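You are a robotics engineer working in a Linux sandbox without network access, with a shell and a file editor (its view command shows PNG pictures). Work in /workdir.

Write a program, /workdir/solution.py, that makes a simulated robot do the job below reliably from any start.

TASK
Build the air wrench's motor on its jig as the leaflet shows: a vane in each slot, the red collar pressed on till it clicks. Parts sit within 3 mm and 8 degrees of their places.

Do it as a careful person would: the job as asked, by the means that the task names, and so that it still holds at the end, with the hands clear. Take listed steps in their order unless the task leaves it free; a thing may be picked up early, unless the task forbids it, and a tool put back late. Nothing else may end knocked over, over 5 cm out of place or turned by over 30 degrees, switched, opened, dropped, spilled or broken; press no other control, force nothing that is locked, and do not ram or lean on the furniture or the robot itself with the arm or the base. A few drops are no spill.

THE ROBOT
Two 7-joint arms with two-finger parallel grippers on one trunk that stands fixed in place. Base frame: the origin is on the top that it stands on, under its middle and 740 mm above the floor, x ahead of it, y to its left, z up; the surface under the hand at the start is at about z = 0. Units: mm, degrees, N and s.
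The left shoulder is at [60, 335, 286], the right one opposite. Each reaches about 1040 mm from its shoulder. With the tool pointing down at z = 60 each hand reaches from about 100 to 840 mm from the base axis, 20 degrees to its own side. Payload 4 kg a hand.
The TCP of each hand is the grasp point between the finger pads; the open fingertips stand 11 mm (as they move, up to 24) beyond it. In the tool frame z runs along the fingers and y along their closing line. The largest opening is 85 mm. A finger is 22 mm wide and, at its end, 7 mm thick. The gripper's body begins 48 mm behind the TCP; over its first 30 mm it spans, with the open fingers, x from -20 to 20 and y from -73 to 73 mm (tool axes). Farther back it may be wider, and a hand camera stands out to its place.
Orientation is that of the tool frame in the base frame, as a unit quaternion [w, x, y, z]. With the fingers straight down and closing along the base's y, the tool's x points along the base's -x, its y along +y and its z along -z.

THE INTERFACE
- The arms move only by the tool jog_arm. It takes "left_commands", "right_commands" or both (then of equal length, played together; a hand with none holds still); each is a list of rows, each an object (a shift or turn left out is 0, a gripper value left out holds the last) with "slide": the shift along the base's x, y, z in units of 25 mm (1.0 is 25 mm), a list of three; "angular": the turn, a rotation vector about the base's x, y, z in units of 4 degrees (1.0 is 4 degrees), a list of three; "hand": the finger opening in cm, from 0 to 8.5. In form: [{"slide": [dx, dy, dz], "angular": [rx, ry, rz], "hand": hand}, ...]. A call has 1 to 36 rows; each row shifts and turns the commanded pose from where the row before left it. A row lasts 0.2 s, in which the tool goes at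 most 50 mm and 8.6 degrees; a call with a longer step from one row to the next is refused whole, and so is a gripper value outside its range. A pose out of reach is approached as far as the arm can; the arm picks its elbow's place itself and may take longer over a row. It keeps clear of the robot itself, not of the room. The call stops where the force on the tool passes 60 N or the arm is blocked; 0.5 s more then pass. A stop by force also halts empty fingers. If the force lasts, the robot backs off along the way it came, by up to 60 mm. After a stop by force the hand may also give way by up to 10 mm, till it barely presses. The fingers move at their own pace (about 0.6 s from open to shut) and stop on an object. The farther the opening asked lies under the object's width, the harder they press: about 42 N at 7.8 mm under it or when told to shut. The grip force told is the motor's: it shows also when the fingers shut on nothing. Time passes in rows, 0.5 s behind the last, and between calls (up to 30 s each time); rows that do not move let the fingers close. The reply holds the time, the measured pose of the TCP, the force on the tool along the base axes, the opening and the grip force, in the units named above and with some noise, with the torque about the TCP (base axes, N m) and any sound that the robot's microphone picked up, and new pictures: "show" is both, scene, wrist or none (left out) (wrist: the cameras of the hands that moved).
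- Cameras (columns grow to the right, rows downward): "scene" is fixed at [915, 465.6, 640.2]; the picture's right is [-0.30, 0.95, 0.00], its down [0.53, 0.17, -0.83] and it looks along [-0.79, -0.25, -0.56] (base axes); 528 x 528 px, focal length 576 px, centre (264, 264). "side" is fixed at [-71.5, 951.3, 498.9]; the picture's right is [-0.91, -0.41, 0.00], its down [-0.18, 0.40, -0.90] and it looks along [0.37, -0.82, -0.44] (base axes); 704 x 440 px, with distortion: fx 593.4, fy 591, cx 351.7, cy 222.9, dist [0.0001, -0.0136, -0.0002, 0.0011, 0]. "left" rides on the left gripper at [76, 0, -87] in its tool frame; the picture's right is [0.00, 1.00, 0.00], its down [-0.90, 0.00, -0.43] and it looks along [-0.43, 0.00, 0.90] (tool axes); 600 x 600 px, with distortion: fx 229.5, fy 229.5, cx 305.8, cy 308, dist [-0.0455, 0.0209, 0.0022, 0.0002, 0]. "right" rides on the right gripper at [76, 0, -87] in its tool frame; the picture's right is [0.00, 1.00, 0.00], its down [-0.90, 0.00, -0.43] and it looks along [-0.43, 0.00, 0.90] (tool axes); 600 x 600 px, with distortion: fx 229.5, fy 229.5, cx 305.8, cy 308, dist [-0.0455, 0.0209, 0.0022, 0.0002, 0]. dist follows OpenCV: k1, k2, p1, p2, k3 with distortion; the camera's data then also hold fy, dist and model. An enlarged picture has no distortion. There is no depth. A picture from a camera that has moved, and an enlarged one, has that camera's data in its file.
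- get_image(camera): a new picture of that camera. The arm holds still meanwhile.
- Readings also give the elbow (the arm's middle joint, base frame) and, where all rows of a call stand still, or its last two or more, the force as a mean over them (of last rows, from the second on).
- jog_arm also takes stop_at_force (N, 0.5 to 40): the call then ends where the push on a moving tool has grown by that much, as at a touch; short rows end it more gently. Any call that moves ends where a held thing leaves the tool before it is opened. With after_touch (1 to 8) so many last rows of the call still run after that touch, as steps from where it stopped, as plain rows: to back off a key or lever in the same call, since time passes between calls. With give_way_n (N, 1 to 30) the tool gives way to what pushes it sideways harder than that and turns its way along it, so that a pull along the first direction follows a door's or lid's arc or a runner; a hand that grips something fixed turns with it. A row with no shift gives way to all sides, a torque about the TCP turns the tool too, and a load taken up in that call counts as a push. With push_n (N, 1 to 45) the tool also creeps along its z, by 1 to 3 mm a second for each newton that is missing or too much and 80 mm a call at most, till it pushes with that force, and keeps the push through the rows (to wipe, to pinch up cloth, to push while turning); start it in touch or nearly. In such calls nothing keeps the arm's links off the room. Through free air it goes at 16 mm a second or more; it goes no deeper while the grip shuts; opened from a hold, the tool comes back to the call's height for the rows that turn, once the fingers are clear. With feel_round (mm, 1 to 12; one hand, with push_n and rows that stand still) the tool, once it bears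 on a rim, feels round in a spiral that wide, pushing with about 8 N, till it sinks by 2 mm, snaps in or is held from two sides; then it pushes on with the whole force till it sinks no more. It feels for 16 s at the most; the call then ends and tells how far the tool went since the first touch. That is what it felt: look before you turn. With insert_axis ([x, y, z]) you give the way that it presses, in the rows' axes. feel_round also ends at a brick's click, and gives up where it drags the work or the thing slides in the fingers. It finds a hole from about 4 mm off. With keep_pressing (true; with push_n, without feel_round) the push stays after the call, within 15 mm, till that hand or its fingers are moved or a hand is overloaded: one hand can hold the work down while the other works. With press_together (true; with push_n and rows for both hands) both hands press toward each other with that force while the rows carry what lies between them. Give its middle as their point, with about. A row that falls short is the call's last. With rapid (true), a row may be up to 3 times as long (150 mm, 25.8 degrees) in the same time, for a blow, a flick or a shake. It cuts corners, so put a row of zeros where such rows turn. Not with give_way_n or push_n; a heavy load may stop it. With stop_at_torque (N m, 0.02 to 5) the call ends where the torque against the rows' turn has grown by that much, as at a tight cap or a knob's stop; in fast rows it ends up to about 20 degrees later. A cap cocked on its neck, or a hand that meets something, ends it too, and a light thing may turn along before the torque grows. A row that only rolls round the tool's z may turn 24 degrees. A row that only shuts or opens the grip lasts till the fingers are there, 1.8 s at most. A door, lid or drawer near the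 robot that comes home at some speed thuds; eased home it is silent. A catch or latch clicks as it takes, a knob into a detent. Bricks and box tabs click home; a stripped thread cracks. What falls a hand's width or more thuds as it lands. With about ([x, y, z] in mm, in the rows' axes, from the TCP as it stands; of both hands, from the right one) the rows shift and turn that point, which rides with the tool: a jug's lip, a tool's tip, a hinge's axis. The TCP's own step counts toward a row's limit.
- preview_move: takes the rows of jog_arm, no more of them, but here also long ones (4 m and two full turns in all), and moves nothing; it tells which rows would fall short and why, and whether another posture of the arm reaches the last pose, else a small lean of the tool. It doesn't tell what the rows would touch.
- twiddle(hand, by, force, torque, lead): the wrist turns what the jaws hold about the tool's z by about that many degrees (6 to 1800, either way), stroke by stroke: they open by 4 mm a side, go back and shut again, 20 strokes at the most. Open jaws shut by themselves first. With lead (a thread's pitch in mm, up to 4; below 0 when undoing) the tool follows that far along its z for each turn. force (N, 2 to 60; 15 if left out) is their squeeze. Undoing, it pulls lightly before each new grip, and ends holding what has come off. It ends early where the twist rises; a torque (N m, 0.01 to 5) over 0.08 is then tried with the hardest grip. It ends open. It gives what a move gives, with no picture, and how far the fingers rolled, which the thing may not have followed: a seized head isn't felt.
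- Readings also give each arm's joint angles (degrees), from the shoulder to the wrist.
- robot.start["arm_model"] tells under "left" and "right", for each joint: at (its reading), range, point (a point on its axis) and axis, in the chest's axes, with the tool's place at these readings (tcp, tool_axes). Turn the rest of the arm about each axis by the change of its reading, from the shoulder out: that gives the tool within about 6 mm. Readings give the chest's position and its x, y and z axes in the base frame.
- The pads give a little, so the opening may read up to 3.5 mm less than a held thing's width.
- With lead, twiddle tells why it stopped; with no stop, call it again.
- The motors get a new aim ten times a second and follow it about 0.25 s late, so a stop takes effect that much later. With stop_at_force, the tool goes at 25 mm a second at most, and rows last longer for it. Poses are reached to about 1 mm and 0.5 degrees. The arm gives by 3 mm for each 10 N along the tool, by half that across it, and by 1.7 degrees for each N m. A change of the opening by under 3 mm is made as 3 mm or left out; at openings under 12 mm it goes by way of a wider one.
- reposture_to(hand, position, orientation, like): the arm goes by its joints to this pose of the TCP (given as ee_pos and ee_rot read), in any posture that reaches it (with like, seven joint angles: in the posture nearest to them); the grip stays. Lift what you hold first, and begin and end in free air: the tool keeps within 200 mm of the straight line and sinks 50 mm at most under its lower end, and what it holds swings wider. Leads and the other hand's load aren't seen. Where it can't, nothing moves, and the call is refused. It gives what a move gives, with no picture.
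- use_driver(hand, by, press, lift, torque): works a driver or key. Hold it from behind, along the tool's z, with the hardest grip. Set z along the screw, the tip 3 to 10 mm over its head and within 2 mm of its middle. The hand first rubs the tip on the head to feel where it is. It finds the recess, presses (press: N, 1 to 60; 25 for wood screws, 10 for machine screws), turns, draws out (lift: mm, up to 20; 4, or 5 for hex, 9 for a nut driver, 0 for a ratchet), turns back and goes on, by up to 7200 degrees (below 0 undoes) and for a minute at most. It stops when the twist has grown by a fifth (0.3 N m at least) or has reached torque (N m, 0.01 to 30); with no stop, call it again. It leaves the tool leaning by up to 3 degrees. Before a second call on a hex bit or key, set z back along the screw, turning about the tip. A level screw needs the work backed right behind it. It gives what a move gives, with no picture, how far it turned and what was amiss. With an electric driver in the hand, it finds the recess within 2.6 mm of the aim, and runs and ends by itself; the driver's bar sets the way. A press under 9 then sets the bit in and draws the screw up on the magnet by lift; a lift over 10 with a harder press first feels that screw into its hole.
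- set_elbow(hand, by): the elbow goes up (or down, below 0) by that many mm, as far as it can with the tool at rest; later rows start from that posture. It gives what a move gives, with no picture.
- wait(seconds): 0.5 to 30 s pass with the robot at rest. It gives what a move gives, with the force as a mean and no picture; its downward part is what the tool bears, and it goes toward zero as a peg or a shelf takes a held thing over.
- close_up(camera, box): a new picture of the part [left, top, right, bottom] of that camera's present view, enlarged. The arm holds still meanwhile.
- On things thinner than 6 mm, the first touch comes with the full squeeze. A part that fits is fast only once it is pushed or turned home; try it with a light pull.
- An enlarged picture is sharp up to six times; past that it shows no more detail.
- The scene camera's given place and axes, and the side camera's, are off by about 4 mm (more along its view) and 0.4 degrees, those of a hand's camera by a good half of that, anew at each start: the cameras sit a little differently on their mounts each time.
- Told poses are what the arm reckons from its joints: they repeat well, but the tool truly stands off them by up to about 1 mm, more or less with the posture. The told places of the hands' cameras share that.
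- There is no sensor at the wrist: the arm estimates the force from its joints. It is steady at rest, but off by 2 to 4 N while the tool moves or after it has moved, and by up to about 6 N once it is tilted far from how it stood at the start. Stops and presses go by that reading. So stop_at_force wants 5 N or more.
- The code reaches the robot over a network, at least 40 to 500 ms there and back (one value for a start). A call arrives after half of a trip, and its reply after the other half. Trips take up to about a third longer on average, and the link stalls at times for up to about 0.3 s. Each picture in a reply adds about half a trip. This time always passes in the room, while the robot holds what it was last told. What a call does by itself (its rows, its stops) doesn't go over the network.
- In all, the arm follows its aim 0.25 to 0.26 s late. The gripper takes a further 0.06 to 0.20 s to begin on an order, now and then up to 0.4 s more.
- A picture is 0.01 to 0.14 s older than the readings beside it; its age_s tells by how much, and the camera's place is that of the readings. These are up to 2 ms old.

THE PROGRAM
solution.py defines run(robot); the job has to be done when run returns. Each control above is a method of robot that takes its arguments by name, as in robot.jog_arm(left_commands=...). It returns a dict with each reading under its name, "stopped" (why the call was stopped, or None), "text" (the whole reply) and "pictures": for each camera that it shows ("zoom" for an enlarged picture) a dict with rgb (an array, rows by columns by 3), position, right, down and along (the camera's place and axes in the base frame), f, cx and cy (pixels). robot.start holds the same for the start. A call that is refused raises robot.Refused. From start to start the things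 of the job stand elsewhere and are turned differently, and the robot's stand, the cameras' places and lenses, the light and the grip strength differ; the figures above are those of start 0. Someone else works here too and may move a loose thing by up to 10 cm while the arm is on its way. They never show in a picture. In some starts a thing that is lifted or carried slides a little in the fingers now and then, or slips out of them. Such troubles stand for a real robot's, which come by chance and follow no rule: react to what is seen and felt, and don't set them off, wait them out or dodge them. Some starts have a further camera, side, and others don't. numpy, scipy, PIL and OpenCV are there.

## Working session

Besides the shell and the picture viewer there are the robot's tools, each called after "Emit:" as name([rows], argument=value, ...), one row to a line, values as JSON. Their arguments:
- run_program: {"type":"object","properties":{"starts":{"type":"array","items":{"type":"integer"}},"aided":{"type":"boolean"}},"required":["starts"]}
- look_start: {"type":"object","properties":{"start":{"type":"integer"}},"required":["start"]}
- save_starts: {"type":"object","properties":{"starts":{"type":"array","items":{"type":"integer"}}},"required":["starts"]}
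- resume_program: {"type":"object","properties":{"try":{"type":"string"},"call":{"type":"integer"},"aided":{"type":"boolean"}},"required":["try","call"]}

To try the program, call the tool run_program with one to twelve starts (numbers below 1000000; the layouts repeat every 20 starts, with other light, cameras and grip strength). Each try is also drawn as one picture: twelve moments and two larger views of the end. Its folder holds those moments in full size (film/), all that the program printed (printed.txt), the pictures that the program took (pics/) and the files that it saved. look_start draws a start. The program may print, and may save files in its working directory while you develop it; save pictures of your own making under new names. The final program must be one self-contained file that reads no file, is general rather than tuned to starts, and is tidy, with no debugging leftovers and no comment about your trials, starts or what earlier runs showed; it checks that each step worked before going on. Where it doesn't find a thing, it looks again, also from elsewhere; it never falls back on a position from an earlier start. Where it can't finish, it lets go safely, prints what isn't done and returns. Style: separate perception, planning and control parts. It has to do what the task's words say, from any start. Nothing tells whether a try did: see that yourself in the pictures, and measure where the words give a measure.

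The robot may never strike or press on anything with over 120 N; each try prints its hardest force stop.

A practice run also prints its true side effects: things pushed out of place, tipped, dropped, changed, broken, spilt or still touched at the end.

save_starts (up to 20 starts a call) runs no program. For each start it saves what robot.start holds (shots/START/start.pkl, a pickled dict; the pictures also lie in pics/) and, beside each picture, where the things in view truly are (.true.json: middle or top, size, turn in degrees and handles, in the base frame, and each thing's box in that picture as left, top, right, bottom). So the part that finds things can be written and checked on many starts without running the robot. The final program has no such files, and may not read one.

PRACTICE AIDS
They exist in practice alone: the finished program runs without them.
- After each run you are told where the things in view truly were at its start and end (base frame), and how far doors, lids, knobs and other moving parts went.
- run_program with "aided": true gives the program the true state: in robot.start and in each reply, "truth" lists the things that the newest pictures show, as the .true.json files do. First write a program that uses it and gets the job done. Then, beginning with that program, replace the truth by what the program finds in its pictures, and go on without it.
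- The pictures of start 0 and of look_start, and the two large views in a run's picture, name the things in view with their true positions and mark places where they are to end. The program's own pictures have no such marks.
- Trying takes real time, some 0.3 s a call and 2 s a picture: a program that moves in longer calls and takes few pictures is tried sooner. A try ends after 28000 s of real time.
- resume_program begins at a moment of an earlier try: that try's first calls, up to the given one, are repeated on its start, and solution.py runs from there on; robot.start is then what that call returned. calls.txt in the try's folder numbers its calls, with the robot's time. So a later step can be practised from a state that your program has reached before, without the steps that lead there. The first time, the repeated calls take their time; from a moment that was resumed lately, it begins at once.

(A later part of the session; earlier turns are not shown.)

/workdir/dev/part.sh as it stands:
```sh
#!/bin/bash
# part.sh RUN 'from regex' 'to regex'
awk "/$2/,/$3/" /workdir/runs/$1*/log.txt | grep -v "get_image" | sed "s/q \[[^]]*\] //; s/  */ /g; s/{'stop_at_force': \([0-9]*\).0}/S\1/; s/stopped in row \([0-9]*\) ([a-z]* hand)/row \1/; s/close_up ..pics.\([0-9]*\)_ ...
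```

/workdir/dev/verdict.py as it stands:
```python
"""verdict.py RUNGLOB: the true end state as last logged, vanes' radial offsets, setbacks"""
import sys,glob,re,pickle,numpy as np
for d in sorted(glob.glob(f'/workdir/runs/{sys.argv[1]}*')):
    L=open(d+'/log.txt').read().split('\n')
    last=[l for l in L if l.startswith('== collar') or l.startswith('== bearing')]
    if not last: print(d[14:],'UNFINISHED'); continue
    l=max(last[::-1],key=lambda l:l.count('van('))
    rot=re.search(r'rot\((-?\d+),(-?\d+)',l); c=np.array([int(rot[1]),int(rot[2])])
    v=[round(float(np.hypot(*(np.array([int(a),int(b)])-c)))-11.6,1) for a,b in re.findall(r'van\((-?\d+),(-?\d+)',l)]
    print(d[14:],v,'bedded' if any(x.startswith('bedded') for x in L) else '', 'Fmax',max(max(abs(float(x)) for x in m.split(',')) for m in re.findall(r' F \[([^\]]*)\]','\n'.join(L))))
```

Emit:
run_program(starts=[158,140,142,143,147,148], aided=true)

```text
start 158: the program ran to its end; ended at 1358 s after 709 calls; force stops 0; side effects: none; picture: runs/066_start158/film.png
truly, at the start (base frame, mm): long dowel middle [365.0, 310.0, 54.0], turned -90.0 degrees; bronze end plate middle [280.0, 293.0, 8.0], turned 109.0 degrees; slotted rotor middle [444.0, 400.0, 16.0], turned 88.0 degrees; motor cylinder middle [61.0, 222.0, 24.0], turned 8.0 degrees; fibre vane middle [250.0, 40.0, 30.0], turned -90.0 degrees; fibre vane middle [250.0, 10.0, 30.0], turned -90.0 degrees; fibre vane middle [250.0, -20.0, 30.0], turned -90.0 degrees; fibre vane middle [250.0, -50.0, 30.0], turned -90.0 degrees; fibre vane middle [250.0, -80.0, 30.0], turned -90.0 degrees; fibre vane middle [250.0, -110.0, 30.0], turned -90.0 degrees; alloy end plate middle [112.0, 109.0, 6.0], turned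 25.0 degrees; rotor bearing middle [393.0, 225.0, 4.0], turned 118.0 degrees; snap collar middle [412.0, 176.0, 5.0], turned -149.0 degrees; leaflet middle [585.0, 226.0, 133.0], turned -96.0 degrees
truly, at the end (base frame, mm): long dowel middle [319.0, 160.0, 60.0], turned -119.0 degrees; bronze end plate middle [295.0, 160.0, 38.0], turned -90.0 degrees; slotted rotor middle [296.0, 160.0, 73.0], turned 91.0 degrees; motor cylinder middle [296.0, 160.0, 66.0], turned -91.0 degrees; fibre vane middle [286.0, 165.0, 67.0], turned -29.0 degrees; fibre vane middle [286.0, 154.0, 67.0], turned 29.0 degrees; fibre vane middle [296.0, 172.0, 67.0], turned -90.0 degrees; fibre vane middle [296.0, 148.0, 67.0], turned -90.0 degrees; fibre vane middle [306.0, 166.0, 67.0], turned 30.0 degrees; fibre vane middle [306.0, 154.0, 67.0], turned -30.0 degrees; alloy end plate middle [296.0, 159.0, 95.0], turned -89.0 degrees; rotor bearing middle [296.0, 159.0, 97.0], turned 147.0 degrees; snap collar middle [296.0, 160.0, 106.0], turned -135.0 degrees
bronze end plate: it slipped out of the fingers
bronze end plate: it slipped out of the fingers
bronze end plate: it slipped out of the fingers
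rotor: it slipped out of the fingers
vane: it slipped out of the fingers
bearing: it isn't where it was
The motor is built.

start 140: the program ran to its end; ended at 725 s after 465 calls; force stops 0; side effects: none; picture: runs/066_start140/film.png
truly, at the start (base frame, mm): long dowel middle [365.0, 410.0, 54.0], turned -90.0 degrees; bronze end plate middle [252.0, 486.0, 8.0], turned 124.0 degrees; slotted rotor middle [296.0, 549.0, 40.0], turned -134.0 degrees; motor cylinder middle [403.0, 177.0, 24.0], turned 111.0 degrees; fibre vane middle [250.0, 140.0, 30.0], turned -90.0 degrees; fibre vane middle [250.0, 110.0, 30.0], turned -90.0 degrees; fibre vane middle [250.0, 80.0, 30.0], turned -90.0 degrees; fibre vane middle [250.0, 50.0, 30.0], turned -90.0 degrees; fibre vane middle [250.0, 20.0, 30.0], turned -90.0 degrees; fibre vane middle [250.0, -10.0, 30.0], turned -90.0 degrees; alloy end plate middle [368.0, -44.0, 6.0], turned -114.0 degrees; rotor bearing middle [185.0, 331.0, 4.0], turned -110.0 degrees; snap collar middle [150.0, -83.0, 5.0], turned -5.0 degrees; leaflet middle [575.0, 249.0, 133.0], turned -84.0 degrees
truly, at the end (base frame, mm): long dowel middle [318.0, 260.0, 60.0], turned -105.0 degrees; bronze end plate middle [295.0, 260.0, 38.0], turned -89.0 degrees; slotted rotor middle [295.0, 260.0, 73.0], turned 152.0 degrees; motor cylinder middle [295.0, 260.0, 66.0], turned -88.0 degrees; fibre vane middle [285.0, 265.0, 67.0], turned -33.0 degrees; fibre vane middle [284.0, 253.0, 67.0], turned 30.0 degrees; fibre vane middle [294.0, 272.0, 67.0], turned -88.0 degrees; fibre vane middle [295.0, 248.0, 67.0], turned -90.0 degrees; fibre vane middle [304.0, 266.0, 67.0], turned 31.0 degrees; fibre vane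 middle [305.0, 254.0, 67.0], turned -30.0 degrees; alloy end plate middle [295.0, 259.0, 95.0], turned -88.0 degrees; rotor bearing middle [295.0, 259.0, 97.0], turned -138.0 degrees; snap collar middle [295.0, 260.0, 106.0], turned -5.0 degrees
The motor is built.

start 142: the program ran to its end; ended at 749 s after 475 calls; force stops 0; side effects: none; picture: runs/066_start142/film.png
truly, at the start (base frame, mm): long dowel middle [365.0, 310.0, 54.0], turned -90.0 degrees; bronze end plate middle [131.0, -10.0, 8.0], turned 95.0 degrees; slotted rotor middle [162.0, 379.0, 40.0], turned -31.0 degrees; motor cylinder middle [424.0, 228.0, 24.0], turned -158.0 degrees; fibre vane middle [250.0, 40.0, 30.0], turned -90.0 degrees; fibre vane middle [250.0, 10.0, 30.0], turned -90.0 degrees; fibre vane middle [250.0, -20.0, 30.0], turned -90.0 degrees; fibre vane middle [250.0, -50.0, 30.0], turned -90.0 degrees; fibre vane middle [250.0, -80.0, 30.0], turned -90.0 degrees; fibre vane middle [250.0, -110.0, 30.0], turned -90.0 degrees; alloy end plate middle [402.0, 27.0, 6.0], turned -52.0 degrees; rotor bearing middle [444.0, -176.0, 4.0], turned 177.0 degrees; snap collar middle [310.0, -114.0, 5.0], turned 69.0 degrees; leaflet middle [582.0, 238.0, 133.0], turned -90.0 degrees
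truly, at the end (base frame, mm): long dowel middle [318.0, 160.0, 60.0], turned -120.0 degrees; bronze end plate middle [295.0, 160.0, 38.0], turned -88.0 degrees; slotted rotor middle [295.0, 160.0, 73.0], turned -30.0 degrees; motor cylinder middle [296.0, 160.0, 66.0], turned -87.0 degrees; fibre vane middle [284.0, 166.0, 67.0], turned -30.0 degrees; fibre vane middle [285.0, 154.0, 67.0], turned 32.0 degrees; fibre vane middle [295.0, 172.0, 67.0], turned -89.0 degrees; fibre vane middle [295.0, 148.0, 67.0], turned -90.0 degrees; fibre vane middle [306.0, 166.0, 67.0], turned 31.0 degrees; fibre vane middle [307.0, 154.0, 67.0], turned -30.0 degrees; alloy end plate middle [295.0, 160.0, 95.0], turned -90.0 degrees; rotor bearing middle [295.0, 160.0, 97.0], turned -166.0 degrees; snap collar middle [295.0, 160.0, 106.0], turned 84.0 degrees
rotor: it stands proud
The motor is built.

start 143: the program ran to its end; ended at 916 s after 485 calls; force stops 0; side effects: none; picture: runs/066_start143/film.png
truly, at the start (base frame, mm): long dowel middle [315.0, 160.0, 54.0], turned -90.0 degrees; bronze end plate middle [369.0, 336.0, 8.0], turned 65.0 degrees; slotted rotor middle [323.0, -38.0, 40.0], turned 93.0 degrees; motor cylinder middle [216.0, 354.0, 24.0], turned 130.0 degrees; fibre vane middle [200.0, -110.0, 30.0], turned -90.0 degrees; fibre vane middle [200.0, -140.0, 30.0], turned -90.0 degrees; fibre vane middle [200.0, -170.0, 30.0], turned -90.0 degrees; fibre vane middle [200.0, -200.0, 30.0], turned -90.0 degrees; fibre vane middle [200.0, -230.0, 30.0], turned -90.0 degrees; fibre vane middle [200.0, -260.0, 30.0], turned -90.0 degrees; alloy end plate middle [325.0, -339.0, 6.0], turned -102.0 degrees; rotor bearing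 middle [379.0, 89.0, 4.0], turned -138.0 degrees; snap collar middle [34.0, -212.0, 5.0], turned -56.0 degrees; leaflet middle [533.0, -1.0, 133.0], turned -92.0 degrees; tool oil tin middle [607.0, -550.0, 55.0], turned -76.0 degrees; leaflet middle [833.0, -290.0, 133.0], turned 90.0 degrees
truly, at the end (base frame, mm): long dowel middle [268.0, 10.0, 60.0], turned -89.0 degrees; bronze end plate middle [245.0, 10.0, 38.0], turned -90.0 degrees; slotted rotor middle [245.0, 10.0, 73.0], turned 91.0 degrees; motor cylinder middle [245.0, 10.0, 66.0], turned -89.0 degrees; fibre vane middle [234.0, 16.0, 67.0], turned -29.0 degrees; fibre vane middle [235.0, 4.0, 67.0], turned -148.0 degrees; fibre vane middle [245.0, 22.0, 67.0], turned -89.0 degrees; fibre vane middle [245.0, -2.0, 67.0], turned -89.0 degrees; fibre vane middle [255.0, 16.0, 67.0], turned 31.0 degrees; alloy end plate middle [245.0, 9.0, 95.0], turned -88.0 degrees; rotor bearing middle [245.0, 10.0, 97.0], turned -108.0 degrees; snap collar middle [245.0, 10.0, 106.0], turned 86.0 degrees
collar: it isn't where it was
collar: the right arm has no way there
collar: the right arm has no way there
collar: the right arm has no way there
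collar: the right arm has no way there
The motor is built.

start 147: the program ran to its end; ended at 746 s after 473 calls; force stops 0; side effects: none; picture: runs/066_start147/film.png
truly, at the start (base frame, mm): long dowel middle [365.0, 310.0, 54.0], turned -90.0 degrees; bronze end plate middle [214.0, 377.0, 8.0], turned -30.0 degrees; slotted rotor middle [167.0, 187.0, 40.0], turned -104.0 degrees; motor cylinder middle [413.0, 198.0, 24.0], turned 105.0 degrees; fibre vane middle [250.0, 40.0, 30.0], turned -90.0 degrees; fibre vane middle [250.0, 10.0, 30.0], turned -90.0 degrees; fibre vane middle [250.0, -20.0, 30.0], turned -90.0 degrees; fibre vane middle [250.0, -50.0, 30.0], turned -90.0 degrees; fibre vane middle [250.0, -80.0, 30.0], turned -90.0 degrees; fibre vane middle [250.0, -110.0, 30.0], turned -90.0 degrees; alloy end plate middle [367.0, -14.0, 6.0], turned -75.0 degrees; rotor bearing middle [186.0, 259.0, 4.0], turned -154.0 degrees; snap collar middle [326.0, 59.0, 5.0], turned 150.0 degrees; leaflet middle [589.0, 138.0, 133.0], turned -91.0 degrees
truly, at the end (base frame, mm): long dowel middle [319.0, 160.0, 60.0], turned -119.0 degrees; bronze end plate middle [295.0, 160.0, 38.0], turned -91.0 degrees; slotted rotor middle [295.0, 160.0, 73.0], turned -32.0 degrees; motor cylinder middle [296.0, 160.0, 66.0], turned -91.0 degrees; fibre vane middle [283.0, 153.0, 67.0], turned 22.0 degrees; fibre vane middle [295.0, 147.0, 67.0], turned 83.0 degrees; fibre vane middle [285.0, 166.0, 67.0], turned -38.0 degrees; fibre vane middle [306.0, 153.0, 67.0], turned -38.0 degrees; fibre vane middle [296.0, 172.0, 67.0], turned -94.0 degrees; fibre vane middle [306.0, 165.0, 67.0], turned -152.0 degrees; alloy end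 plate middle [296.0, 159.0, 95.0], turned -90.0 degrees; rotor bearing middle [296.0, 160.0, 97.0], turned -168.0 degrees; snap collar middle [295.0, 160.0, 106.0], turned 180.0 degrees
The motor is built.

start 148: the program ran to its end; ended at 785 s after 481 calls; force stops 0; side effects: none; picture: runs/066_start148/film.png
truly, at the start (base frame, mm): long dowel middle [365.0, 410.0, 54.0], turned -90.0 degrees; bronze end plate middle [71.0, 474.0, 8.0], turned -74.0 degrees; slotted rotor middle [382.0, 305.0, 40.0], turned -46.0 degrees; motor cylinder middle [333.0, 594.0, 24.0], turned 135.0 degrees; fibre vane middle [250.0, 140.0, 30.0], turned -90.0 degrees; fibre vane middle [250.0, 110.0, 30.0], turned -90.0 degrees; fibre vane middle [250.0, 80.0, 30.0], turned -90.0 degrees; fibre vane middle [250.0, 50.0, 30.0], turned -90.0 degrees; fibre vane middle [250.0, 20.0, 30.0], turned -90.0 degrees; fibre vane middle [250.0, -10.0, 30.0], turned -90.0 degrees; alloy end plate middle [438.0, -97.0, 6.0], turned 179.0 degrees; rotor bearing middle [209.0, 362.0, 4.0], turned -159.0 degrees; snap collar middle [310.0, -48.0, 5.0], turned -127.0 degrees; leaflet middle [534.0, 342.0, 133.0], turned -86.0 degrees
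truly, at the end (base frame, mm): long dowel middle [318.0, 260.0, 60.0], turned -119.0 degrees; bronze end plate middle [295.0, 260.0, 38.0], turned -91.0 degrees; slotted rotor middle [295.0, 260.0, 73.0], turned -31.0 degrees; motor cylinder middle [295.0, 260.0, 66.0], turned -91.0 degrees; fibre vane middle [285.0, 266.0, 67.0], turned -28.0 degrees; fibre vane middle [284.0, 254.0, 67.0], turned 29.0 degrees; fibre vane middle [295.0, 272.0, 67.0], turned -90.0 degrees; fibre vane middle [295.0, 248.0, 67.0], turned -90.0 degrees; fibre vane middle [305.0, 266.0, 67.0], turned 29.0 degrees; fibre vane middle [306.0, 253.0, 67.0], turned -29.0 degrees; alloy end plate middle [295.0, 259.0, 95.0], turned -91.0 degrees; rotor bearing middle [295.0, 260.0, 97.0], turned -175.0 degrees; snap collar middle [295.0, 260.0, 106.0], turned -111.0 degrees
The motor is built.
```

```bash
cd /workdir; python3 dev/verdict.py '066*'; W=210 dev/part.sh 066_start158 '== bronze' '== rotor' | grep -v "pic [0-9]*$" | head -90
```

```text
066_start140 [0.1, 0.9, 1.4, -0.6, -0.2, -0.4]  Fmax 37.0
066_start142 [0.9, 0.1, 0.4, 0.4, 0.9, 1.8]  Fmax 36.6
066_start143 [0.9, 0.1, 0.4, 0.4, 0.1, 0.9]  Fmax 24.8
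066_start147 [2.7, 0.4, 1.4, 0.1, 1.4, 0.1] bedded Fmax 48.4
066_start148 [0.1, 0.9, 0.4, 0.4, 0.1, 1.4]  Fmax 32.3
066_start158 [0.1, -0.4, 1.4, -0.6, 0.6, -0.4]  Fmax 34.5
== bronze end plate 0.0 @124 cpu 28 dow(23,-0,60 y-30 t0)
plan right 12.5 lean 0 0 width 58 72.0 goal [295.19 160.1 30. ] 0
 #126 t228.3 l n22 [93.0, 693.8, 220.3] F [-1.7, -0.6, -0.5] g 31.3 w 0.0 
 #128 t237.8 r n36 7.2 [494.2, -154.1, 163.5] F [-0.8, 1.0, -2.0] g 0.1 w 72.4 
 #129 t241.9 r n16 7.2 [283.7, 292.2, 137.6] F [0.0, 0.7, -1.6] g 0.0 w 72.4 
 #130 t243.6 r n3 [284.3, 292.3, 43.6] F [0.3, 1.4, -0.2] g 0.2 w 72.4 
confirm [280.25 293.45 0. ] -161.4 was [280.46 292.67 0. ] -161.07 fit 0.86 colours 1.0
 #133 t246.7 r n4 [284.6, 292.7, 36.3] F [-0.8, 1.2, -0.8] g 0.0 w 72.4 
 #134 t248.8 r n6 S7 [285.1, 293.5, 23.9] F [0.3, 0.6, -0.4] g 0.0 w 72.4 
 #135 t250.8 r n1 0.0 [284.8, 293.0, 24.4] F [1.2, 0.2, 0.3] g 37.4 w 58.1 
ref None
 #136 t252.6 r n4 [284.8, 293.2, 43.6] F [0.0, 1.0, -3.8] g 37.5 w 58.1 
 #138 t256.4 r n24 [314.5, 239.5, 72.9] F [-2.2, 1.2, -0.6] g 18.8 w 0.0 row 10: the held thing left the tool; the commanded pose is now the measured one 
SETBACK it slipped out of the fingers
 #139 t258.1 r n1 6.7 [314.5, 239.4, 72.8] F [-1.6, 2.3, -1.4] g 0.1 w 66.9 
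== bronze end plate 0.0 @139 cpu 29 dow(23,-1,60 y-30 t0)
 #141 t261.7 r n7 [297.1, 210.0, 209.9] F [-1.2, 0.9, -2.1] g 0.1 w 66.9 
 #142 t263.1 r n1 8.5 [297.2, 209.9, 209.7] F [-1.2, 1.0, -2.2] g 0.0 w 84.7 
suspects [('bronz', [295.0, 260.0, 0.0])]
 #145 t267.0 r n4 [318.6, 86.1, 149.8] F [-1.8, 0.9, -0.3] g 0.1 w 84.7 
 #146 t268.8 set_elbow 18.75 [318.7, 86.5, 149.3] 
 #149 t273.4 r n7 [320.9, 302.5, 150.5] F [-0.3, 0.1, -1.9] g 0.0 w 84.7 
 #152 t276.9 r n6 [170.1, 184.1, 150.6] F [0.4, 1.6, -1.5] g 0.0 w 84.7 
inspect bronze end plate [295.13 260.2 0. ] -> [295.84 259.49 7.5 ] axis [0. 0. 1.] fit 1.0 true ([0.2, -1.5, 0.5], 0)
plan right 10.2 lean 0 0 width 58 72.0 goal [294.76 161.05 30. ] 0
 #155 t289.1 r n5 7.2 [298.1, 263.1, 138.6] F [-0.4, -0.6, -1.1] g 0.1 w 71.9 
 #156 t290.6 r n3 [298.0, 263.5, 44.5] F [-0.2, 0.7, -0.7] g 0.1 w 71.9 
confirm [296.22 259.94 0. ] -126.35 was [295.84 259.49 0. ] -126.51 fit 0.94 colours 1.0
 #159 t293.7 r n4 [298.0, 263.1, 36.4] F [-0.3, 0.5, -0.7] g 0.1 w 71.9 
 #160 t295.8 r n6 S7 [298.9, 263.4, 24.7] F [-0.1, 1.4, -0.7] g 0.1 w 71.9 
 #161 t297.9 r n1 0.0 [298.8, 263.6, 24.8] F [0.5, 1.3, -1.0] g 37.5 w 58.1 
ref None
 #162 t299.9 r n4 [298.6, 263.0, 44.5] F [0.9, -0.2, -5.3] g 37.6 w 58.1 
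 #164 t304.4 r n20 [342.9, 203.5, 138.6] F [-1.6, 1.1, -1.9] g 28.8 w 0.0 row 13: the held thing left the tool; the commanded pose is now the measured one 
SETBACK it slipped out of the fingers
 #165 t306.1 r n1 6.7 [342.9, 203.4, 138.5] F [-1.7, 1.1, -2.0] g 0.0 w 66.9 
== bronze end plate 0.0 @165 cpu 40 dow(23,-1,60 y-30 t0)
 #167 t309.8 r n11 [330.5, 174.3, 210.1] F [-0.7, -0.8, -1.2] g 0.0 w 66.9 
 #168 t311.1 r n1 8.5 [330.5, 174.3, 210.0] F [-0.8, -0.4, -1.3] g 0.1 w 84.7 
suspects [('bronz', [353.0, 230.0, -0.0])]
 #171 t316.0 r n5 [376.8, 55.4, 149.1] F [-0.2, 2.0, -0.5] g 0.1 w 84.7 
 #174 t320.5 r n7 [377.9, 271.2, 150.2] F [-0.6, 1.2, -1.3] g 0.1 w 84.7 
 #177 t325.0 r n7 [189.3, 165.2, 149.7] F [-1.1, 1.1, -2.1] g 0.1 w 84.7 
inspect bronze end plate [352.5 229.75 -0. ] -> [351.38 226.16 11.51] axis [-0. -0. -1.] fit 0.83 true ([1.6, 1.8, 2.5], 13)
plan left 37.2 lean 35 55 width 58 72.0 goal [374.2 -31.68 29. ] 90
 #180 t347.0 r n36 [242.9, -670.1, 210.9] F [-0.5, 0.6, -0.4] g 0.0 w 84.7 
 #181 t349.9 r n6 [95.8, -692.6, 220.7] F [-0.2, 1.1, -1.4] g 0.1 w 84.7 
 #182 t352.7 reposture_to [95.8, -692.3, 219.7] 
 #184 t358.5 l n18 7.2 [352.1, 228.2, 154.7] F [-1.0, 0.7, -1.9] g 0.1 w 72.8 
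 #185 t360.1 l n3 [352.6, 227.7, 51.9] F [-1.6, 0.8, -0.6] g 0.0 w 72.8 
 #187 t362.4 l n4 [352.4, 227.9, 44.2] F [-0.7, 1.3, -0.5] g 0.1 w 72.8 
 #188 t364.7 l n7 S7 [352.6, 227.8, 28.5] F [0.0, 1.2, -1.0] g 0.0 w 72.8 
 #189 t367.5 l n1 0.0 [352.8, 227.6, 28.5] F [0.7, 2.5, -1.3] g 38.0 w 57.2 
ref None
 #190 t369.2 l n4 [352.4, 227.1, 48.6] F [-0.4, 0.4, -5.0] g 37.6 w 57.2 
put down [448.94 -75.99 29. ] 90 lean 55
 #192 t376.4 l n25 [439.8, -72.1, 62.8] F [-2.3, -0.9, -4.9] g 37.5 w 57.2 
 #193 t379.1 set_elbow 81.12 [440.2, -71.7, 63.0] 
 #194 t380.3 l n1 [440.4, -71.0, 45.4] F [-1.7, -1.0, -5.7] g 37.9 w 57.2 
 #195 t383.2 l n9 S7 [440.8, -71.2, 29.5] F [-1.8, -1.3, -4.6] g 37.8 w 57.2 row 9: TOUCH 
lowered [449.02 -75.95 27.49] [448.94 -75.99 29. ]
 #196 t385.0 l n1 6.4 [440.8, -71.5, 29.4] F [-1.5, -1.5, -2.3] g 0.1 w 64.0 
 #197 t388.2 l n9 [454.6, -79.4, 44.5] F [-1.1, 0.3, 0.6] g 0.1 w 64.0 
 #198 t390.2 l n1 0.0 [454.6, -79.5, 44.4] F [-1.0, 0.3, 0.7] g 29.4 w 0.0 
== bronze end plate 0.0 @198 cpu 56 dow(23,-0,60 y-30 t0)
put down [450.49 -77.84 20.51] 45 lean 45
 #200 t394.2 l n11 [445.2, -76.4, 69.5] F [-1.0, -2.5, -1.7] g 29.2 w 0.0 
SETBACK it slipped out of the fingers
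 #201 t395.9 l n1 6.7 [445.8, -76.3, 68.9] F [-1.0, -1.9, -1.5] g 0.1 w 66.9 
== bronze end plate 0.0 @201 cpu 56 dow(23,-0,60 y-30 t0)
 #203 t399.9 l n12 [435.8, -52.7, 210.5] F [-1.2, 0.4, 0.4] g 0.0 w 66.9 
 #204 t401.3 l n1 8.5 [435.8, -52.9, 210.1] F [-1.1, 0.1, 0.4] g 0.0 w 84.7 
suspects [('bronz', [407.0, -46.0, -0.0])]
 #207 t406.0 l n7 [243.6, 19.0, 149.9] F [-1.7, 0.2, 0.8] g 0.1 w 84.7 
 #210 t409.8 l n7 [432.6, -88.5, 148.6] F [-2.1, -0.2, 0.9] g 0.0 w 84.7 
 #213 t413.4 l n6 [403.5, 100.0, 150.3] F [-1.1, -0.7, 0.8] g 0.0 w 84.7 
inspect bronze end plate [407.24 -45.99 -0. ] -> [409.28 -47.48 7.5 ] axis [ 0. -0. -1.] fit 1.0 true ([-0.3, -0.5, 0.5], 180)
plan left 32.3 lean 45 45 width 58 72.0 goal [375.39 -32.32 29. ] 90
 #216 t437.3 l n10 7.2 [403.9, -51.0, 142.9] F [-2.4, -0.8, 0.4] g 0.1 w 71.9 
 #217 t439.5 set_elbow 51.81 [404.0, -50.6, 143.1] 
 #218 t441.0 l n3 [403.8, -50.6, 47.5] F [-2.4, -0.6, 1.3] g 0.2 w 71.9 
 #220 t443.2 l n4 [403.9, -50.3, 39.0] F [-1.5, -0.4, 1.7] g 0.1 w 71.9 
 #221 t445.6 l n7 S7 [403.9, -50.3, 23.2] F [-1.5, -1.7, 0.3] g 0.1 w 71.9 
 #222 t447.6 l n1 0.0 [403.7, -50.2, 23.2] F [-2.5, -0.9, 1.1] g 37.6 w 57.6 
ref None
 #223 t449.4 l n4 [403.5, -50.8, 44.0] F [-2.2, -1.9, -2.0] g 37.6 w 57.6 
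put down [375.39 -32.32 29. ] 90 lean 45
 #225 t456.3 l n25 [375.7, -24.7, 66.5] F [-1.1, 0.8, -5.5] g 36.4 w 57.2 
 #226 t461.1 set_elbow 97.06 [375.3, -24.6, 66.1] 
 #227 t462.2 l n1 [375.0, -23.7, 48.4] F [-1.1, 0.8, -5.5] g 36.4 w 57.2 
```

```bash
cd /workdir && W=210 dev/part.sh 066_start142 '== rotor' '== cyl' | grep -v "pic [0-9]*$" | tail -n +12 | head -60
```

```text
 #138 t233.8 r n9 S7 [168.6, 374.7, 88.1] F [0.7, 0.1, 1.4] g 0.0 w 26.3 
 #139 t235.0 r n1 0.0 [169.1, 375.0, 88.4] F [0.0, 0.3, 1.6] g 43.2 w 11.5 
ref None
 #140 t236.5 r n4 [168.9, 375.3, 108.0] F [-1.3, 0.0, -3.7] g 42.4 w 11.5 
 #142 t242.8 r n25 [336.2, 135.9, 220.0] F [0.2, 2.3, -1.5] g 43.0 w 11.5 
 #143 t244.4 set_elbow 19.45 [336.5, 136.0, 219.6] 
 #145 t246.4 r n5 [336.6, 135.8, 204.0] F [-0.7, 0.1, -1.9] g 42.5 w 11.5 
hold [-23.12 0.09 85.51] moved [-0.68 0.09 -0.42] [ 0.23 -0.61 -0.59] fit 0.87 true ([-0.9, -0.4, 0.5], 0) tilt 0.56
mark plate [-0.47 -0.19 0. ] 0.0 fit 0.74
 #148 t249.1 r n5 [301.6, 155.0, 203.8] F [-0.2, -0.5, -2.3] g 43.1 w 11.5 
 #149 t251.0 r n6 S7 [301.2, 155.4, 195.8] F [0.0, -0.9, -0.1] g 43.5 w 11.5 
 #150 t255.6 r n19 S7 [301.7, 155.2, 135.4] F [0.1, 0.6, -1.4] g 42.3 w 11.5 
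 #151 t257.4 r n5 S7 [301.6, 155.2, 128.8] F [1.1, 0.8, -1.9] g 42.4 w 11.5 
 #152 t259.3 r n6 S7 [301.9, 156.1, 121.5] F [-0.2, -0.7, 3.7] g 43.3 w 11.5 
lowered [294.51 160.15 33.32] [294.5 159.88 33. ]
 #153 t260.8 r n1 2.1 [301.9, 156.1, 121.6] F [-0.1, 0.0, 1.9] g 0.1 w 21.3 
 #154 t262.6 r n5 [301.7, 155.6, 155.1] F [0.1, 0.1, -0.4] g 0.0 w 21.3 
seat [-1.36 1.17 4.72] [0.26 0.58 0.32] fit 0.9 colours 0.69
SETBACK it stands proud
== rotor 30 @155 cpu 22 dow(23,-0,60 y-30 t1) bro(0,-0,38 y-0 t0) rot(-1,-0,73 y60 t0)
plan right 0.4 lean 0 0 width 12 26.0 goal [294.97 160.07 33. ] 0
 #157 t269.6 r n23 2.6 [293.2, 160.6, 156.9] F [-0.2, -1.1, -0.3] g 0.0 w 26.0 
confirm [296.85 159.85 37.72] 30.61 was [293.21 160.39 37.72] 30.51 fit 0.61 colours 0.82
 #160 t272.0 r n4 [296.6, 160.2, 148.8] F [-0.8, -1.7, 1.9] g 0.0 w 26.0 
 #161 t274.5 r n9 S7 [296.1, 160.0, 123.9] F [0.7, -0.1, 0.9] g 0.0 w 26.0 
 #162 t275.9 r n1 0.0 [296.2, 160.0, 123.9] F [1.1, -0.2, 1.0] g 42.8 w 11.5 
ref None
 #163 t277.4 r n4 [296.2, 160.2, 144.2] F [-0.8, -0.4, -3.6] g 42.8 w 11.5 
 #165 t280.0 r n7 [254.5, 160.0, 217.9] F [0.7, 0.8, -1.6] g 42.5 w 11.5 
 #167 t282.1 r n5 [254.4, 160.1, 201.1] F [-0.6, 0.1, -1.6] g 43.2 w 11.5 
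hold [-1.83 0.09 91.09] moved [-2.13 0.09 4.91] [-0.08 0.18 -0.22] fit 0.94 true ([0.5, 0.1, -1.0], 0) tilt 0.3
mark plate [-0.21 0.18 0. ] 0.0 fit 1.0
 #170 t285.2 r n5 [296.9, 160.3, 201.0] F [-0.9, -0.8, -2.1] g 42.6 w 11.5 
 #171 t287.2 r n6 S7 [296.9, 160.6, 193.3] F [1.1, 0.8, 0.8] g 43.0 w 11.5 
 #172 t291.6 r n18 S7 [296.9, 160.2, 138.7] F [0.0, -1.0, -1.3] g 43.3 w 11.5 
 #173 t293.4 r n5 S7 [296.9, 160.0, 131.9] F [-0.9, -0.2, -1.5] g 42.7 w 11.5 
 #174 t295.3 r n6 S7 [297.3, 160.4, 123.6] F [-0.4, -2.0, 0.9] g 43.1 w 11.5 
lowered [295.29 160.48 32.51] [294.77 160.25 33. ]
 #175 t296.4 r n1 2.1 [297.0, 160.4, 122.6] F [0.0, -2.4, 1.0] g 0.1 w 21.3 
 #176 t298.1 r n5 [297.1, 160.7, 152.9] F [-0.6, -2.0, -1.8] g 0.0 w 21.3 
seat [ 0.37 0.37 -0.3 ] [ 0.06 -0. 0.52] fit 0.99 colours 0.83
== cylinder 0.0 @177 cpu 24 dow(23,-0,60 y-30 t1) bro(0,-0,38 y-0 t0) rot(0,-0,73 y61 t0)
```

```bash
cd /workdir && W=260 dev/part.sh 066_start143 '== collar' 'zzz' | grep -v "pic [0-9]*$" | sed -e 's/dow(.*//' | head -70
```

```text
== collar 0.0 @421 cpu 37 
plan left 22.9 lean 30 30 width 22 36.0 goal [244.77 9.26 101. ] 0
 #423 t776.8 r n29 [87.0, -693.4, 219.6] F [-0.6, 0.8, -0.8] g 0.0 w 15.2 
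 #424 t779.0 reposture_to [87.5, -692.9, 219.4] 
 #426 t787.8 l n36 3.6 [124.1, -172.2, 160.0] F [-0.7, -0.2, 1.1] g 0.0 w 36.0 
 #427 t789.6 l n4 3.6 [37.7, -209.0, 156.5] F [-1.3, 0.7, -0.2] g 0.0 w 36.0 
 #428 t792.6 set_elbow 57.5 [38.1, -208.8, 156.3] 
 #429 t794.4 l n4 [38.3, -209.3, 48.9] F [-1.1, 0.2, 0.5] g 0.0 w 36.0 
confirm [ 33.26 -207.71 0. ] 0.0 was [ 33.62 -213.87 0. ] 0.0 fit 0.1 colours 0.0
SETBACK it isn't where it was
== collar 0.0 @431 cpu 38 
 #433 t804.5 l n36 [219.3, 607.5, 212.0] F [-2.2, 0.1, 0.0] g 0.1 w 36.0 
 #434 t807.2 l n5 [92.5, 694.5, 220.5] F [0.1, 0.0, 1.3] g 0.1 w 36.0 
 #435 t810.9 reposture_to [91.3, 693.5, 219.6] 
 #437 t819.2 r n34 [33.7, -181.5, 209.7] F [0.5, 0.8, -0.9] g 0.1 w 15.2 
 #438 t821.8 set_elbow 54.38 [34.0, -181.6, 209.7] 
 #439 t823.6 r n1 8.5 [34.1, -181.4, 209.8] F [-2.2, 0.0, -0.2] g 0.0 w 85.2 
hunches [('colla', 0.77, -36.0, -164.0)]
recognise collar 0.77 [ -36.1 -163.54 0. ] [ -36.32 -163.6 0. ] 0 fit 0.86 colours 1.0
suspects []
plan right 21.6 lean 20 20 width 22 36.0 goal [244.77 9.26 101. ] 0
 #443 t829.2 r n12 3.6 [-38.6, -163.7, 141.2] F [1.6, 1.3, -0.7] g 0.1 w 36.0 
 #444 t832.5 set_elbow 121.89 [-38.4, -163.6, 141.1] 
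 #445 t834.1 r n3 [-38.2, -163.3, 47.7] F [1.7, 0.0, -1.6] g 0.1 w 36.0 
confirm [ -36.39 -162.87 0. ] 0.0 was [ -36.32 -163.6 0. ] 0.0 fit 0.93 colours 1.0
 #448 t837.1 r n4 [-39.0, -162.5, 40.6] F [0.5, 0.0, -0.4] g 0.1 w 36.0 
 #449 t839.3 r n6 S7 [-38.6, -163.0, 28.3] F [1.0, 1.8, -0.2] g 0.0 w 35.6 
 #450 t840.8 r n1 0.0 [-38.6, -163.1, 28.4] F [1.0, 1.9, 0.2] g 37.7 w 22.0 
ref None
 #451 t842.6 r n4 [-38.3, -162.8, 48.6] F [0.2, 0.7, -0.2] g 38.0 w 22.0 
 #453 t848.1 r n18 [-202.2, -112.7, 289.9] F [-0.7, -1.3, 0.1] g 38.3 w 22.0 
 REFUSED reposture_to it found no way there; nothing moved
SETBACK the right arm has no way there
== collar 0.0 @453 cpu 40 
SETBACK the right arm has no way there
== collar 0.0 @453 cpu 40 
SETBACK the right arm has no way there
== collar 0.0 @453 cpu 41 
SETBACK the right arm has no way there
== collar 0.0 @453 cpu 41 
 #455 t853.1 r n1 [-202.1, -112.9, 289.8] F [-0.4, -1.2, 0.5] g 38.0 w 22.0 
 REFUSED reposture_to it found no way there; nothing moved
 #457 t862.9 r n36 [116.9, -96.4, 178.8] F [-1.9, -0.5, 0.5] g 37.5 w 22.0 
 #458 t867.1 r n16 [280.9, -11.9, 165.0] F [-0.6, 0.3, 0.5] g 37.7 w 22.0 
 #459 t870.4 set_elbow 183.61 [280.9, -11.6, 165.1] 
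 #461 t873.0 r n5 [280.6, -11.6, 149.2] F [-0.6, -2.7, 0.8] g 38.0 w 22.0 
hold [-7.47 0.14 26.77] moved [ 0.18 0.14 -0.66] [0.26 1.68 0. ] fit 0.65 true ([0.1, 0.5, 0.0], 0) tilt 1.84
mark shaft [ 0.32 -0.12 0. ] 0.0 fit 1.0
 #464 t877.1 r n5 [245.6, 8.8, 149.4] F [-1.2, -3.0, 0.0] g 37.4 w 22.0 
 #465 t879.2 r n6 S7 [245.4, 8.6, 142.1] F [-2.2, -0.5, 1.6] g 38.1 w 22.0 
 #466 t881.6 r n7 S14 [246.5, 8.9, 130.6] F [-4.0, -1.8, 6.7] g 37.7 w 22.0 
lowered [245.34 9.82 102.84] [245.11 9.31 101. ]
 #467 t883.4 r n1 3.1 [246.4, 8.7, 130.7] F [-2.1, -0.4, -0.5] g 0.0 w 30.7 
 #468 t885.4 r n5 [246.1, 8.7, 153.8] F [-0.4, -0.7, -0.1] g 0.0 w 30.7 
 #470 t887.4 r n3 1.55 [244.7, 9.4, 151.5] F [-0.3, 0.8, -1.4] g 0.0 w 15.5 
mark shaft [0.43 0.28 0. ] 0.0 fit 1.0
 #472 t889.8 r n4 [244.7, 9.1, 147.8] F [0.8, 0.5, 0.3] g 0.1 w 15.5 
 #473 t893.2 r n12 S7 [245.2, 10.0, 135.6] F [-1.0, -1.5, 1.5] g 0.1 w 15.5 row 12: TOUCH 
touch 1.02
 #474 t894.8 r n3 [245.0, 9.8, 135.4] F [-0.7, -0.5, 5.5] g 0.4 w 15.5 
 #475 t896.3 r n3 [244.8, 9.8, 135.3] F [0.0, -1.3, 12.0] g 0.7 w 15.5 
 #476 t897.8 r n3 [244.9, 9.8, 135.1] F [-0.8, -0.9, 16.2] g 0.2 w 15.5 
 #477 t899.4 r n3 [245.0, 9.4, 134.0] F [1.3, -1.4, 18.8] g 0.1 w 16.1 ['heard: snap']
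 #478 t901.3 r n5 [245.3, 10.1, 136.6] F [-2.5, -0.6, -0.4] g 0.0 w 15.5 
pressed -0.58 True
 #479 t903.1 r n4 [244.7, 9.9, 152.5] F [-0.6, 0.2, -0.9] g 0.0 w 15.5 
seat [0.5 0.12 0. ] [0. 0. 0.] fit 0.91 colours 0.97
 #482 t911.9 r n29 [88.4, -693.2, 219.3] F [-0.1, 0.6, 0.4] g 0.0 w 15.5 
 #483 t915.3 reposture_to [88.8, -693.0, 219.7] 
```

```bash
cd /workdir && cat src/41_scout.py
```

```text
# ======================================================================================
# Control: looking
# ======================================================================================

class Unfinished(Exception):
    """The job can't be taken any further."""


class Scout:
    """Takes the hands' cameras to where they see what the job needs to know."""

    def __init__(self, crew):
        self.crew, self.bench = crew, crew.bench
        self.inspected = []    # the kinds and places that the present search has looked into
        self.least_fit = 0.0   # how well it wants a fallen part to fit the pictures

    def survey(self):
        """Finds the jig and the leaflet, calibrates both cameras on the jig, and finds all the parts."""
        self._get_bearings()
        for side, sense in (("left", 1), ("right", -1)):
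            self._calibrate(self.crew.use(side))
            for y in (110, 330):
                self._scan_from(origin(self.bench.jig @ shift(y=sense * y)), [self._spot_upright], 290, (90, 270))
        self.search(origin(self.bench.jig))

    def search(self, around, fell=False):
        """Looks for all that is missing, first near the given place and then all over the bench.

        If that fails it looks once more, from other places and content with less.
        """
        for self.least_fit, xs, farthest in ((0.33, (-130, 110), 400), (0.22, (-220, 0, 200), 480)):
            self.inspected = []
            self._look_into_holes(around)
            self._look_on_motor(around)
            if fell:
                self._scan_from(around, [self._spot_fallen])
            grid = [origin(self.bench.jig @ shift(x, y)) for x in xs for y in range(-farthest, farthest + 1, 160)]
            for place in [around] + sorted(grid, key=lambda place: length((place - around)[:2])):
                self._scan_from(place, [self._spot_upright, self._spot_fallen])
        if self._missing():
            raise Unfinished("can't find the " + ", ".join(getattr(thing, "name", thing) for thing in self._missing()))

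    def _missing(self):
        """The fixtures and kinds of parts that aren't found yet; the vanes and the dowel come with their fixtures."""
        fixtures = {name: kind for name, kind in (("rack", VANE), ("stand", DOWEL)) if name not in self.bench.fixtures}
        return [*fixtures] + [part.kind for part in self.bench.parts if part.pose is None and part.kind not in fixtures.values()]

    def _look(self, arm):
        """A wide picture, without the tall things that hide the bench."""
        view = arm.camera.wide()
        view.hide([outline for shape in self.crew.obstacles(arm) for outline in shape.outlines
                   if outline[:, 2].max() > TRAVEL_HEIGHT])
        return view

    def _recognise(self, arm, hunch):
        middle, radius = hunch.shape.ball
        return recognise(arm.camera.close(middle, 2 * radius + 35), hunch, [arm.shape().at(arm.pose)])

    def _get_bearings(self):
        """Finds the jig and the leaflet. Till then the hands stay high and only draw back."""
        arms, fixtures = list(self.crew.arms.values()), self.bench.fixtures
        views, starts = [arm.camera.latest for arm in arms], [arm.pose for arm in arms]
        for x, aside in ((310, 0), (250, 120), (250, -120)):
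            for arm, start in zip(arms, starts):
                arm.follow(straight(arm.aim, pointing_down([x, start[1, 3] + aside, 320], heading(start)), 35))
                views.append(self._look(arm))
            middle = np.mean([origin(start) for start in starts], axis=0)
            for hunch in hunches(Map(views, (x, middle[1]), (330, 500), 3.0), "jig", self.bench.robot):
                if "jig" not in fixtures:
                    pose = self._recognise(min(arms, key=lambda arm: apart(arm.pose, hunch.pose)), hunch)
                    fixtures.update({} if pose is None else {"jig": pose})
            if "jig" in fixtures:
                plan = Map(views, origin(self.bench.jig @ shift(x=100)), (420, 560), 4.0, unseen=0.5)
                score, pose = plan.find(PATTERNS["leaflet"], heading(self.bench.jig) + np.arange(-20, 21, 2))[0]
                note("leaflet", score, origin(pose @ shift(x=96.5)), heading(pose))
                if score > 0.1:
                    fixtures["leaflet"] = pose
                    return
        raise Unfinished("can't find the jig and the leaflet")

    def _calibrate(self, arm):
        views, jigs = [], []
        centre = origin(self.bench.jig)
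        azimuth = bearing_of(centre - arm.reach.shoulder)
        for roll in (60, 140, 220, 300)[::1 if arm.roll < 180 else -1]:
            tool = pointing_down([*centre[:2], 150], azimuth + roll) @ shift(x=-25)
            if not self._go(arm, tool):
                continue
            if not views:
                arm.camera.wide()
            view = arm.camera.close(centre + [0, 0, 20], 150)
            jig, fit = measure_jig(view, self.bench.jig, SMALL_TURNS)
            note("cal", origin(jig), heading(jig), fit)
            if fit > GOOD_FIT:
                views.append(view)
                jigs.append(jig)
        if len(views) < 2:
            raise Unfinished(f"can't calibrate the {arm.side} camera")
        arm.camera.correction, arm.camera.jig = calibrate(views, jigs)
        self.bench.fixtures["jig"] = arm.camera.jig
        note("CAL", arm.side, origin(arm.camera.correction), rotation_vector(arm.camera.correction), origin(self.bench.jig))

    def _go(self, arm, tool):
        """Travels to a pose that can be done without. Tells whether it got there."""
        try:
            if arm.reach.strain(tool) < np.inf:
                self.crew.travel(arm, tool)
                return True
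        except Setback as setback:
            print(setback)
        return False

    def _scan_from(self, place, spotters, height=210, yaws=range(0, 360, 30)):
        """If anything is missing, looks for it from above this place."""
        if not self._missing():
            return
        found = viewpoints(place, height, self.crew.reaches, self.bench.things(), heading(self.bench.jig) + np.array(yaws))
        for _, side, tool in sorted(found, key=lambda each: each[0] + 3 * (each[1] != self.crew.busy))[:3]:
            arm = self.crew.use(side)
            if self._go(arm, tool):
                if arm.opening < 80:
                    arm.grip(85)
                view = self._look(arm)
                for spot in spotters:
                    spot(arm, view)
                return

    def _spot_upright(self, arm, view):
        plan = Map([view], origin(view.pose), np.full(2, 0.8 * view.pose[2, 3]))
        found = [hunch for thing in set(self._missing()) - {DOWEL, VANE}
                 for hunch in hunches(plan, thing, self.bench.things(), heading(self.bench.jig))]
        note("hunches", [(getattr(h.thing, "name", h.thing)[:5], round(h.score, 2), *origin(h.pose)[:2].round().tolist()) for h in sorted(found, key=lambda hunch: -hunch.score) if h.score > 0.02])
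        for hunch in sorted(found, key=lambda hunch: -hunch.score):
            if hunch.score > 0.06 and hunch.thing in self._missing() and hunch.shape.gaps(self.bench.things()).min() > -6:
                pose = self._recognise(arm, hunch)
                if pose is not None:
                    self.bench.enter(hunch.thing, pose)

    def _look_into_holes(self, around):
        """A dowel that was lost above the jig or its stand may still be in the hole there."""
        for name, mouth in (("jig", [PIN_OFFSET, 0, JIG_FLOOR]), ("stand", [0, STAND_POCKET, STAND_TOP])):
            hole = moved(self.bench.fixtures[name], mouth) if DOWEL in self._missing() else None
            if hole is not None and length((hole - around)[:2]) < 30:
                arm = self.crew.use(self.crew.busy)
                pose = find_planted([arm.camera.close(hole + [0, 0, 84], 55) for _ in self._around(arm, hole)], hole)
                note("planted", None if pose is None else (origin(pose), tilt_of(pose), true_offset(DOWEL, pose, np.eye(4))))
                if pose is not None:
                    self.bench.enter(DOWEL, pose)

    def _look_on_motor(self, around):
        """A bearing that was lost above the motor may lie on top of it, where only its seal stands out."""
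        top = moved(self.bench.jig, [0, 0, ROTOR.top])
        if BEARING in self._missing() and length(top - around) < 50:
            arm = self.crew.use(self.crew.busy)
            pose = find_seal([arm.camera.close(top, 80) for _ in self._around(arm, top)], top)
            note("seal", None if pose is None else (origin(pose), tilt_of(pose), true_offset(BEARING, pose, np.eye(4))))
            if pose is not None:
                self.bench.enter(BEARING, settled(BEARING, pose, [], self.bench.motor()))

    def _evidence(self, view, kind):
        hands = [(arm.shape().at(arm.pose), "any") for arm in self.crew.arms.values()]
        return Evidence(view, kind, self.bench.scenery() + hands, cells=300 if view.lens is not None else 150)

    def _spot_fallen(self, arm, view):
        if any(thing in FIXTURE_SHAPES for thing in self._missing()):
            return
        suspects = [(kind, place) for kind in dict.fromkeys(self._missing()) for place in self._evidence(view, kind).suspects()[:3]]
        note("suspects", [(kind.name[:5], place.round().tolist()) for kind, place in suspects])
        for kind, place in suspects:
            if kind in self._missing() and not any(kind is other and length(place - seen) < 20 for other, seen in self.inspected):
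                self.inspected.append((kind, place))
                pose = self._inspect(arm, kind, place)
                if pose is not None:
                    self.bench.enter(kind, pose)

    def _inspect(self, arm, kind, place):
        """The pose of a part that lies at this place, from three sides; None if there is no such part."""
        evidence, girth = [], max(kind.bulk)[0]
        middle, size = place + [0, 0, 5 + girth / 2], 2 * part_shape(kind).ball[1] + girth + 60
        for azimuth in heading(arm.aim) + np.array([60, 180, 300, 0, 240, 120]):
            tool = vantage(place, azimuth, arm.reach, self.crew.obstacles(arm), arm.roll) if len(evidence) < 3 else None
            if tool is not None and self._go(arm, tool):
                evidence.append(self._evidence(arm.camera.close(middle, size), kind))
        if len(evidence) < 2:
            return None
        views, solids = [each.view for each in evidence], self.bench.holders() + self.bench.motor()
        pose, fit = find_fallen(evidence, kind, place)
        standing = None if kind in (DOWEL, VANE) or fit < 0.1 else find_standing(views, kind, kind.middle(pose), solids)
        pose, fit = (settled(kind, pose, views, solids), fit) if standing is None else (standing, 1.0)
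        note("inspect", kind.name, place, "->", kind.middle(pose), "axis", pose[:3, 2], "fit", fit, "true", true_offset(kind, pose, np.eye(4)))
        return pose if fit > self.least_fit else None

    def confirm(self, arm, part):
        """From just above an upright part, measures where exactly it is. None if it isn't there."""
        kind = part.kind
        view = arm.camera.close(origin(part.pose @ shift(z=kind.height)), 2 * max(kind.bulk)[0] + 30)
        pose, fit = measure_level(view, kind, part.pose, 6, [arm.shape().at(arm.pose)])
        colours = likeness(view, PATTERNS[kind][:1], pose if tilt_of(pose) < 90 else kind.turned_over(pose))
        note("confirm", origin(pose), heading(pose), "was", origin(part.pose), heading(part.pose), "fit", fit, "colours", colours)
        return pose if fit > GOOD_FIT and colours > 0.02 else None

    def view_of_load(self, arm):
        middle, radius = part_shape(arm.load.kind).at(arm.held).ball
        return arm.camera.close(moved(arm.pose, middle), min(2 * radius + 25, 100))

    def check_hold(self, arm, earlier=()):
        """Measures how the part sits in the fingers now, and gives its pose. Earlier views help to tell it from its background."""
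        kind, view = arm.load.kind, self.view_of_load(arm)
        view.takes += earlier
        held, fit = measure_held(view, kind, arm.pose, arm.held, arm.opening, self.bench.motor())
        note("hold", origin(held), "moved", origin(held) - origin(arm.held), rotation_vector(held @ inverse(arm.held)), "fit", fit, "true", true_offset(kind, arm.pose @ held, arm.pose), "tilt", tilt_of(arm.pose @ held))
        if fit < GOOD_FIT:
            raise Setback("can't see how it sits in the fingers")
        arm.held = held
        return arm.pose @ held

    def _view_of_top(self, arm, thing, pose):
        edges = moved(pose, outline_of(thing).points)
        return arm.camera.close(edges.mean(axis=0), np.ptp(edges, axis=0).max() + 28)

    def sight(self, arm, mark):
        """From above the motor, measures the jig, the rotor's shaft or a part that is built in."""
        part, expected = self.bench.mark(mark)
        pose, fit = measure(self._view_of_top(arm, mark, expected), mark, expected, 6 if mark is DOWEL else 3,
                            any_turns(ROTOR) if mark is ROTOR else SMALL_TURNS,
                            [arm.shape().at(arm.pose), *self.bench.motor(without=part)])
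        note("mark", getattr(mark, "name", mark), origin(inverse(expected) @ pose), heading(inverse(expected) @ pose), "fit", fit)
        if fit < GOOD_FIT or (mark is not DOWEL and apart(pose, expected) > 2.5):
            raise Setback(f"can't see the {getattr(mark, 'name', mark)} in its place")
        return pose

    def _around(self, arm, centre):
        """Takes the camera to one place above this point after another, beginning with where it is."""
        if length((origin(arm.pose) - centre)[:2]) < 90:
            yield
        for swing, ahead in ((60, 20), (-60, 20), (0, CAMERA_BEHIND)):
            if self._go_over(arm, centre, swing, ahead):
                yield

    def _go_over(self, arm, centre, swing, ahead):
        yaw = bearing_of(centre - arm.reach.shoulder) + np.clip(arm.roll, 160, 200) + swing
        return self._go(arm, pointing_down([*centre[:2], 155], yaw) @ shift(x=-ahead))

    def check_seat(self, arm, part, fell):
        """The pose of a part that was let go or fell into the motor, or None if it isn't to be seen there."""
        kind, seat = part.kind, self.bench.seat(part)
        for _ in self._around(arm, origin(self.bench.jig)):
            if kind is VANE and fell and abs(origin(inverse(seat) @ arm.pose @ arm.camera.mount)[1]) < 25:
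                continue    # from in line with it, an empty slot shows the bronze plate and looks full
            view = self._view_of_top(arm, kind, seat)
            pose, fit = measure_built(view, kind, seat, [arm.shape().at(arm.pose), *self.bench.motor(without=part)])
            colours = likeness(view, PATTERNS[kind][:1], pose)
            note("seat", origin(inverse(seat) @ pose), rotation_vector(inverse(seat) @ pose), "fit", fit, "colours", colours)
            if (fit > GOOD_FIT and colours > 0.6) if kind is VANE else (fit > 0.65 and colours > 0.02):
                return pose
        return None

    def check_vanes(self, arm):
        """For the angle of each filled slot, how far the vane stands out of it, as seen from straight above."""
        if not any(self._go_over(arm, origin(self.bench.jig), swing, CAMERA_BEHIND) for swing in (0, 60, -60)):
            raise Setback("can't look down into the rotor")
        play = self.sight(arm, ROTOR) @ inverse(self.bench.seat(self.bench.part(ROTOR)))
        view, vanes = arm.camera.close(origin(self.bench.jig) + [0, 0, VANE.top], 70), {}
        for vane in (part for part in self.bench.parts if part.kind is VANE and part.inserted):
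            seat = play @ self.bench.seat(vane)
            pose, fit = measure_built(view, VANE, seat, [arm.shape().at(arm.pose)])
            if fit < GOOD_FIT:
                raise Setback("can't see every vane in its slot")
            vanes[vane.angle] = (inverse(seat) @ pose)[0, 3]
        note("vanes", {angle: round(float(out), 1) for angle, out in vanes.items()}, "rotor", heading(play))
        return vanes
```

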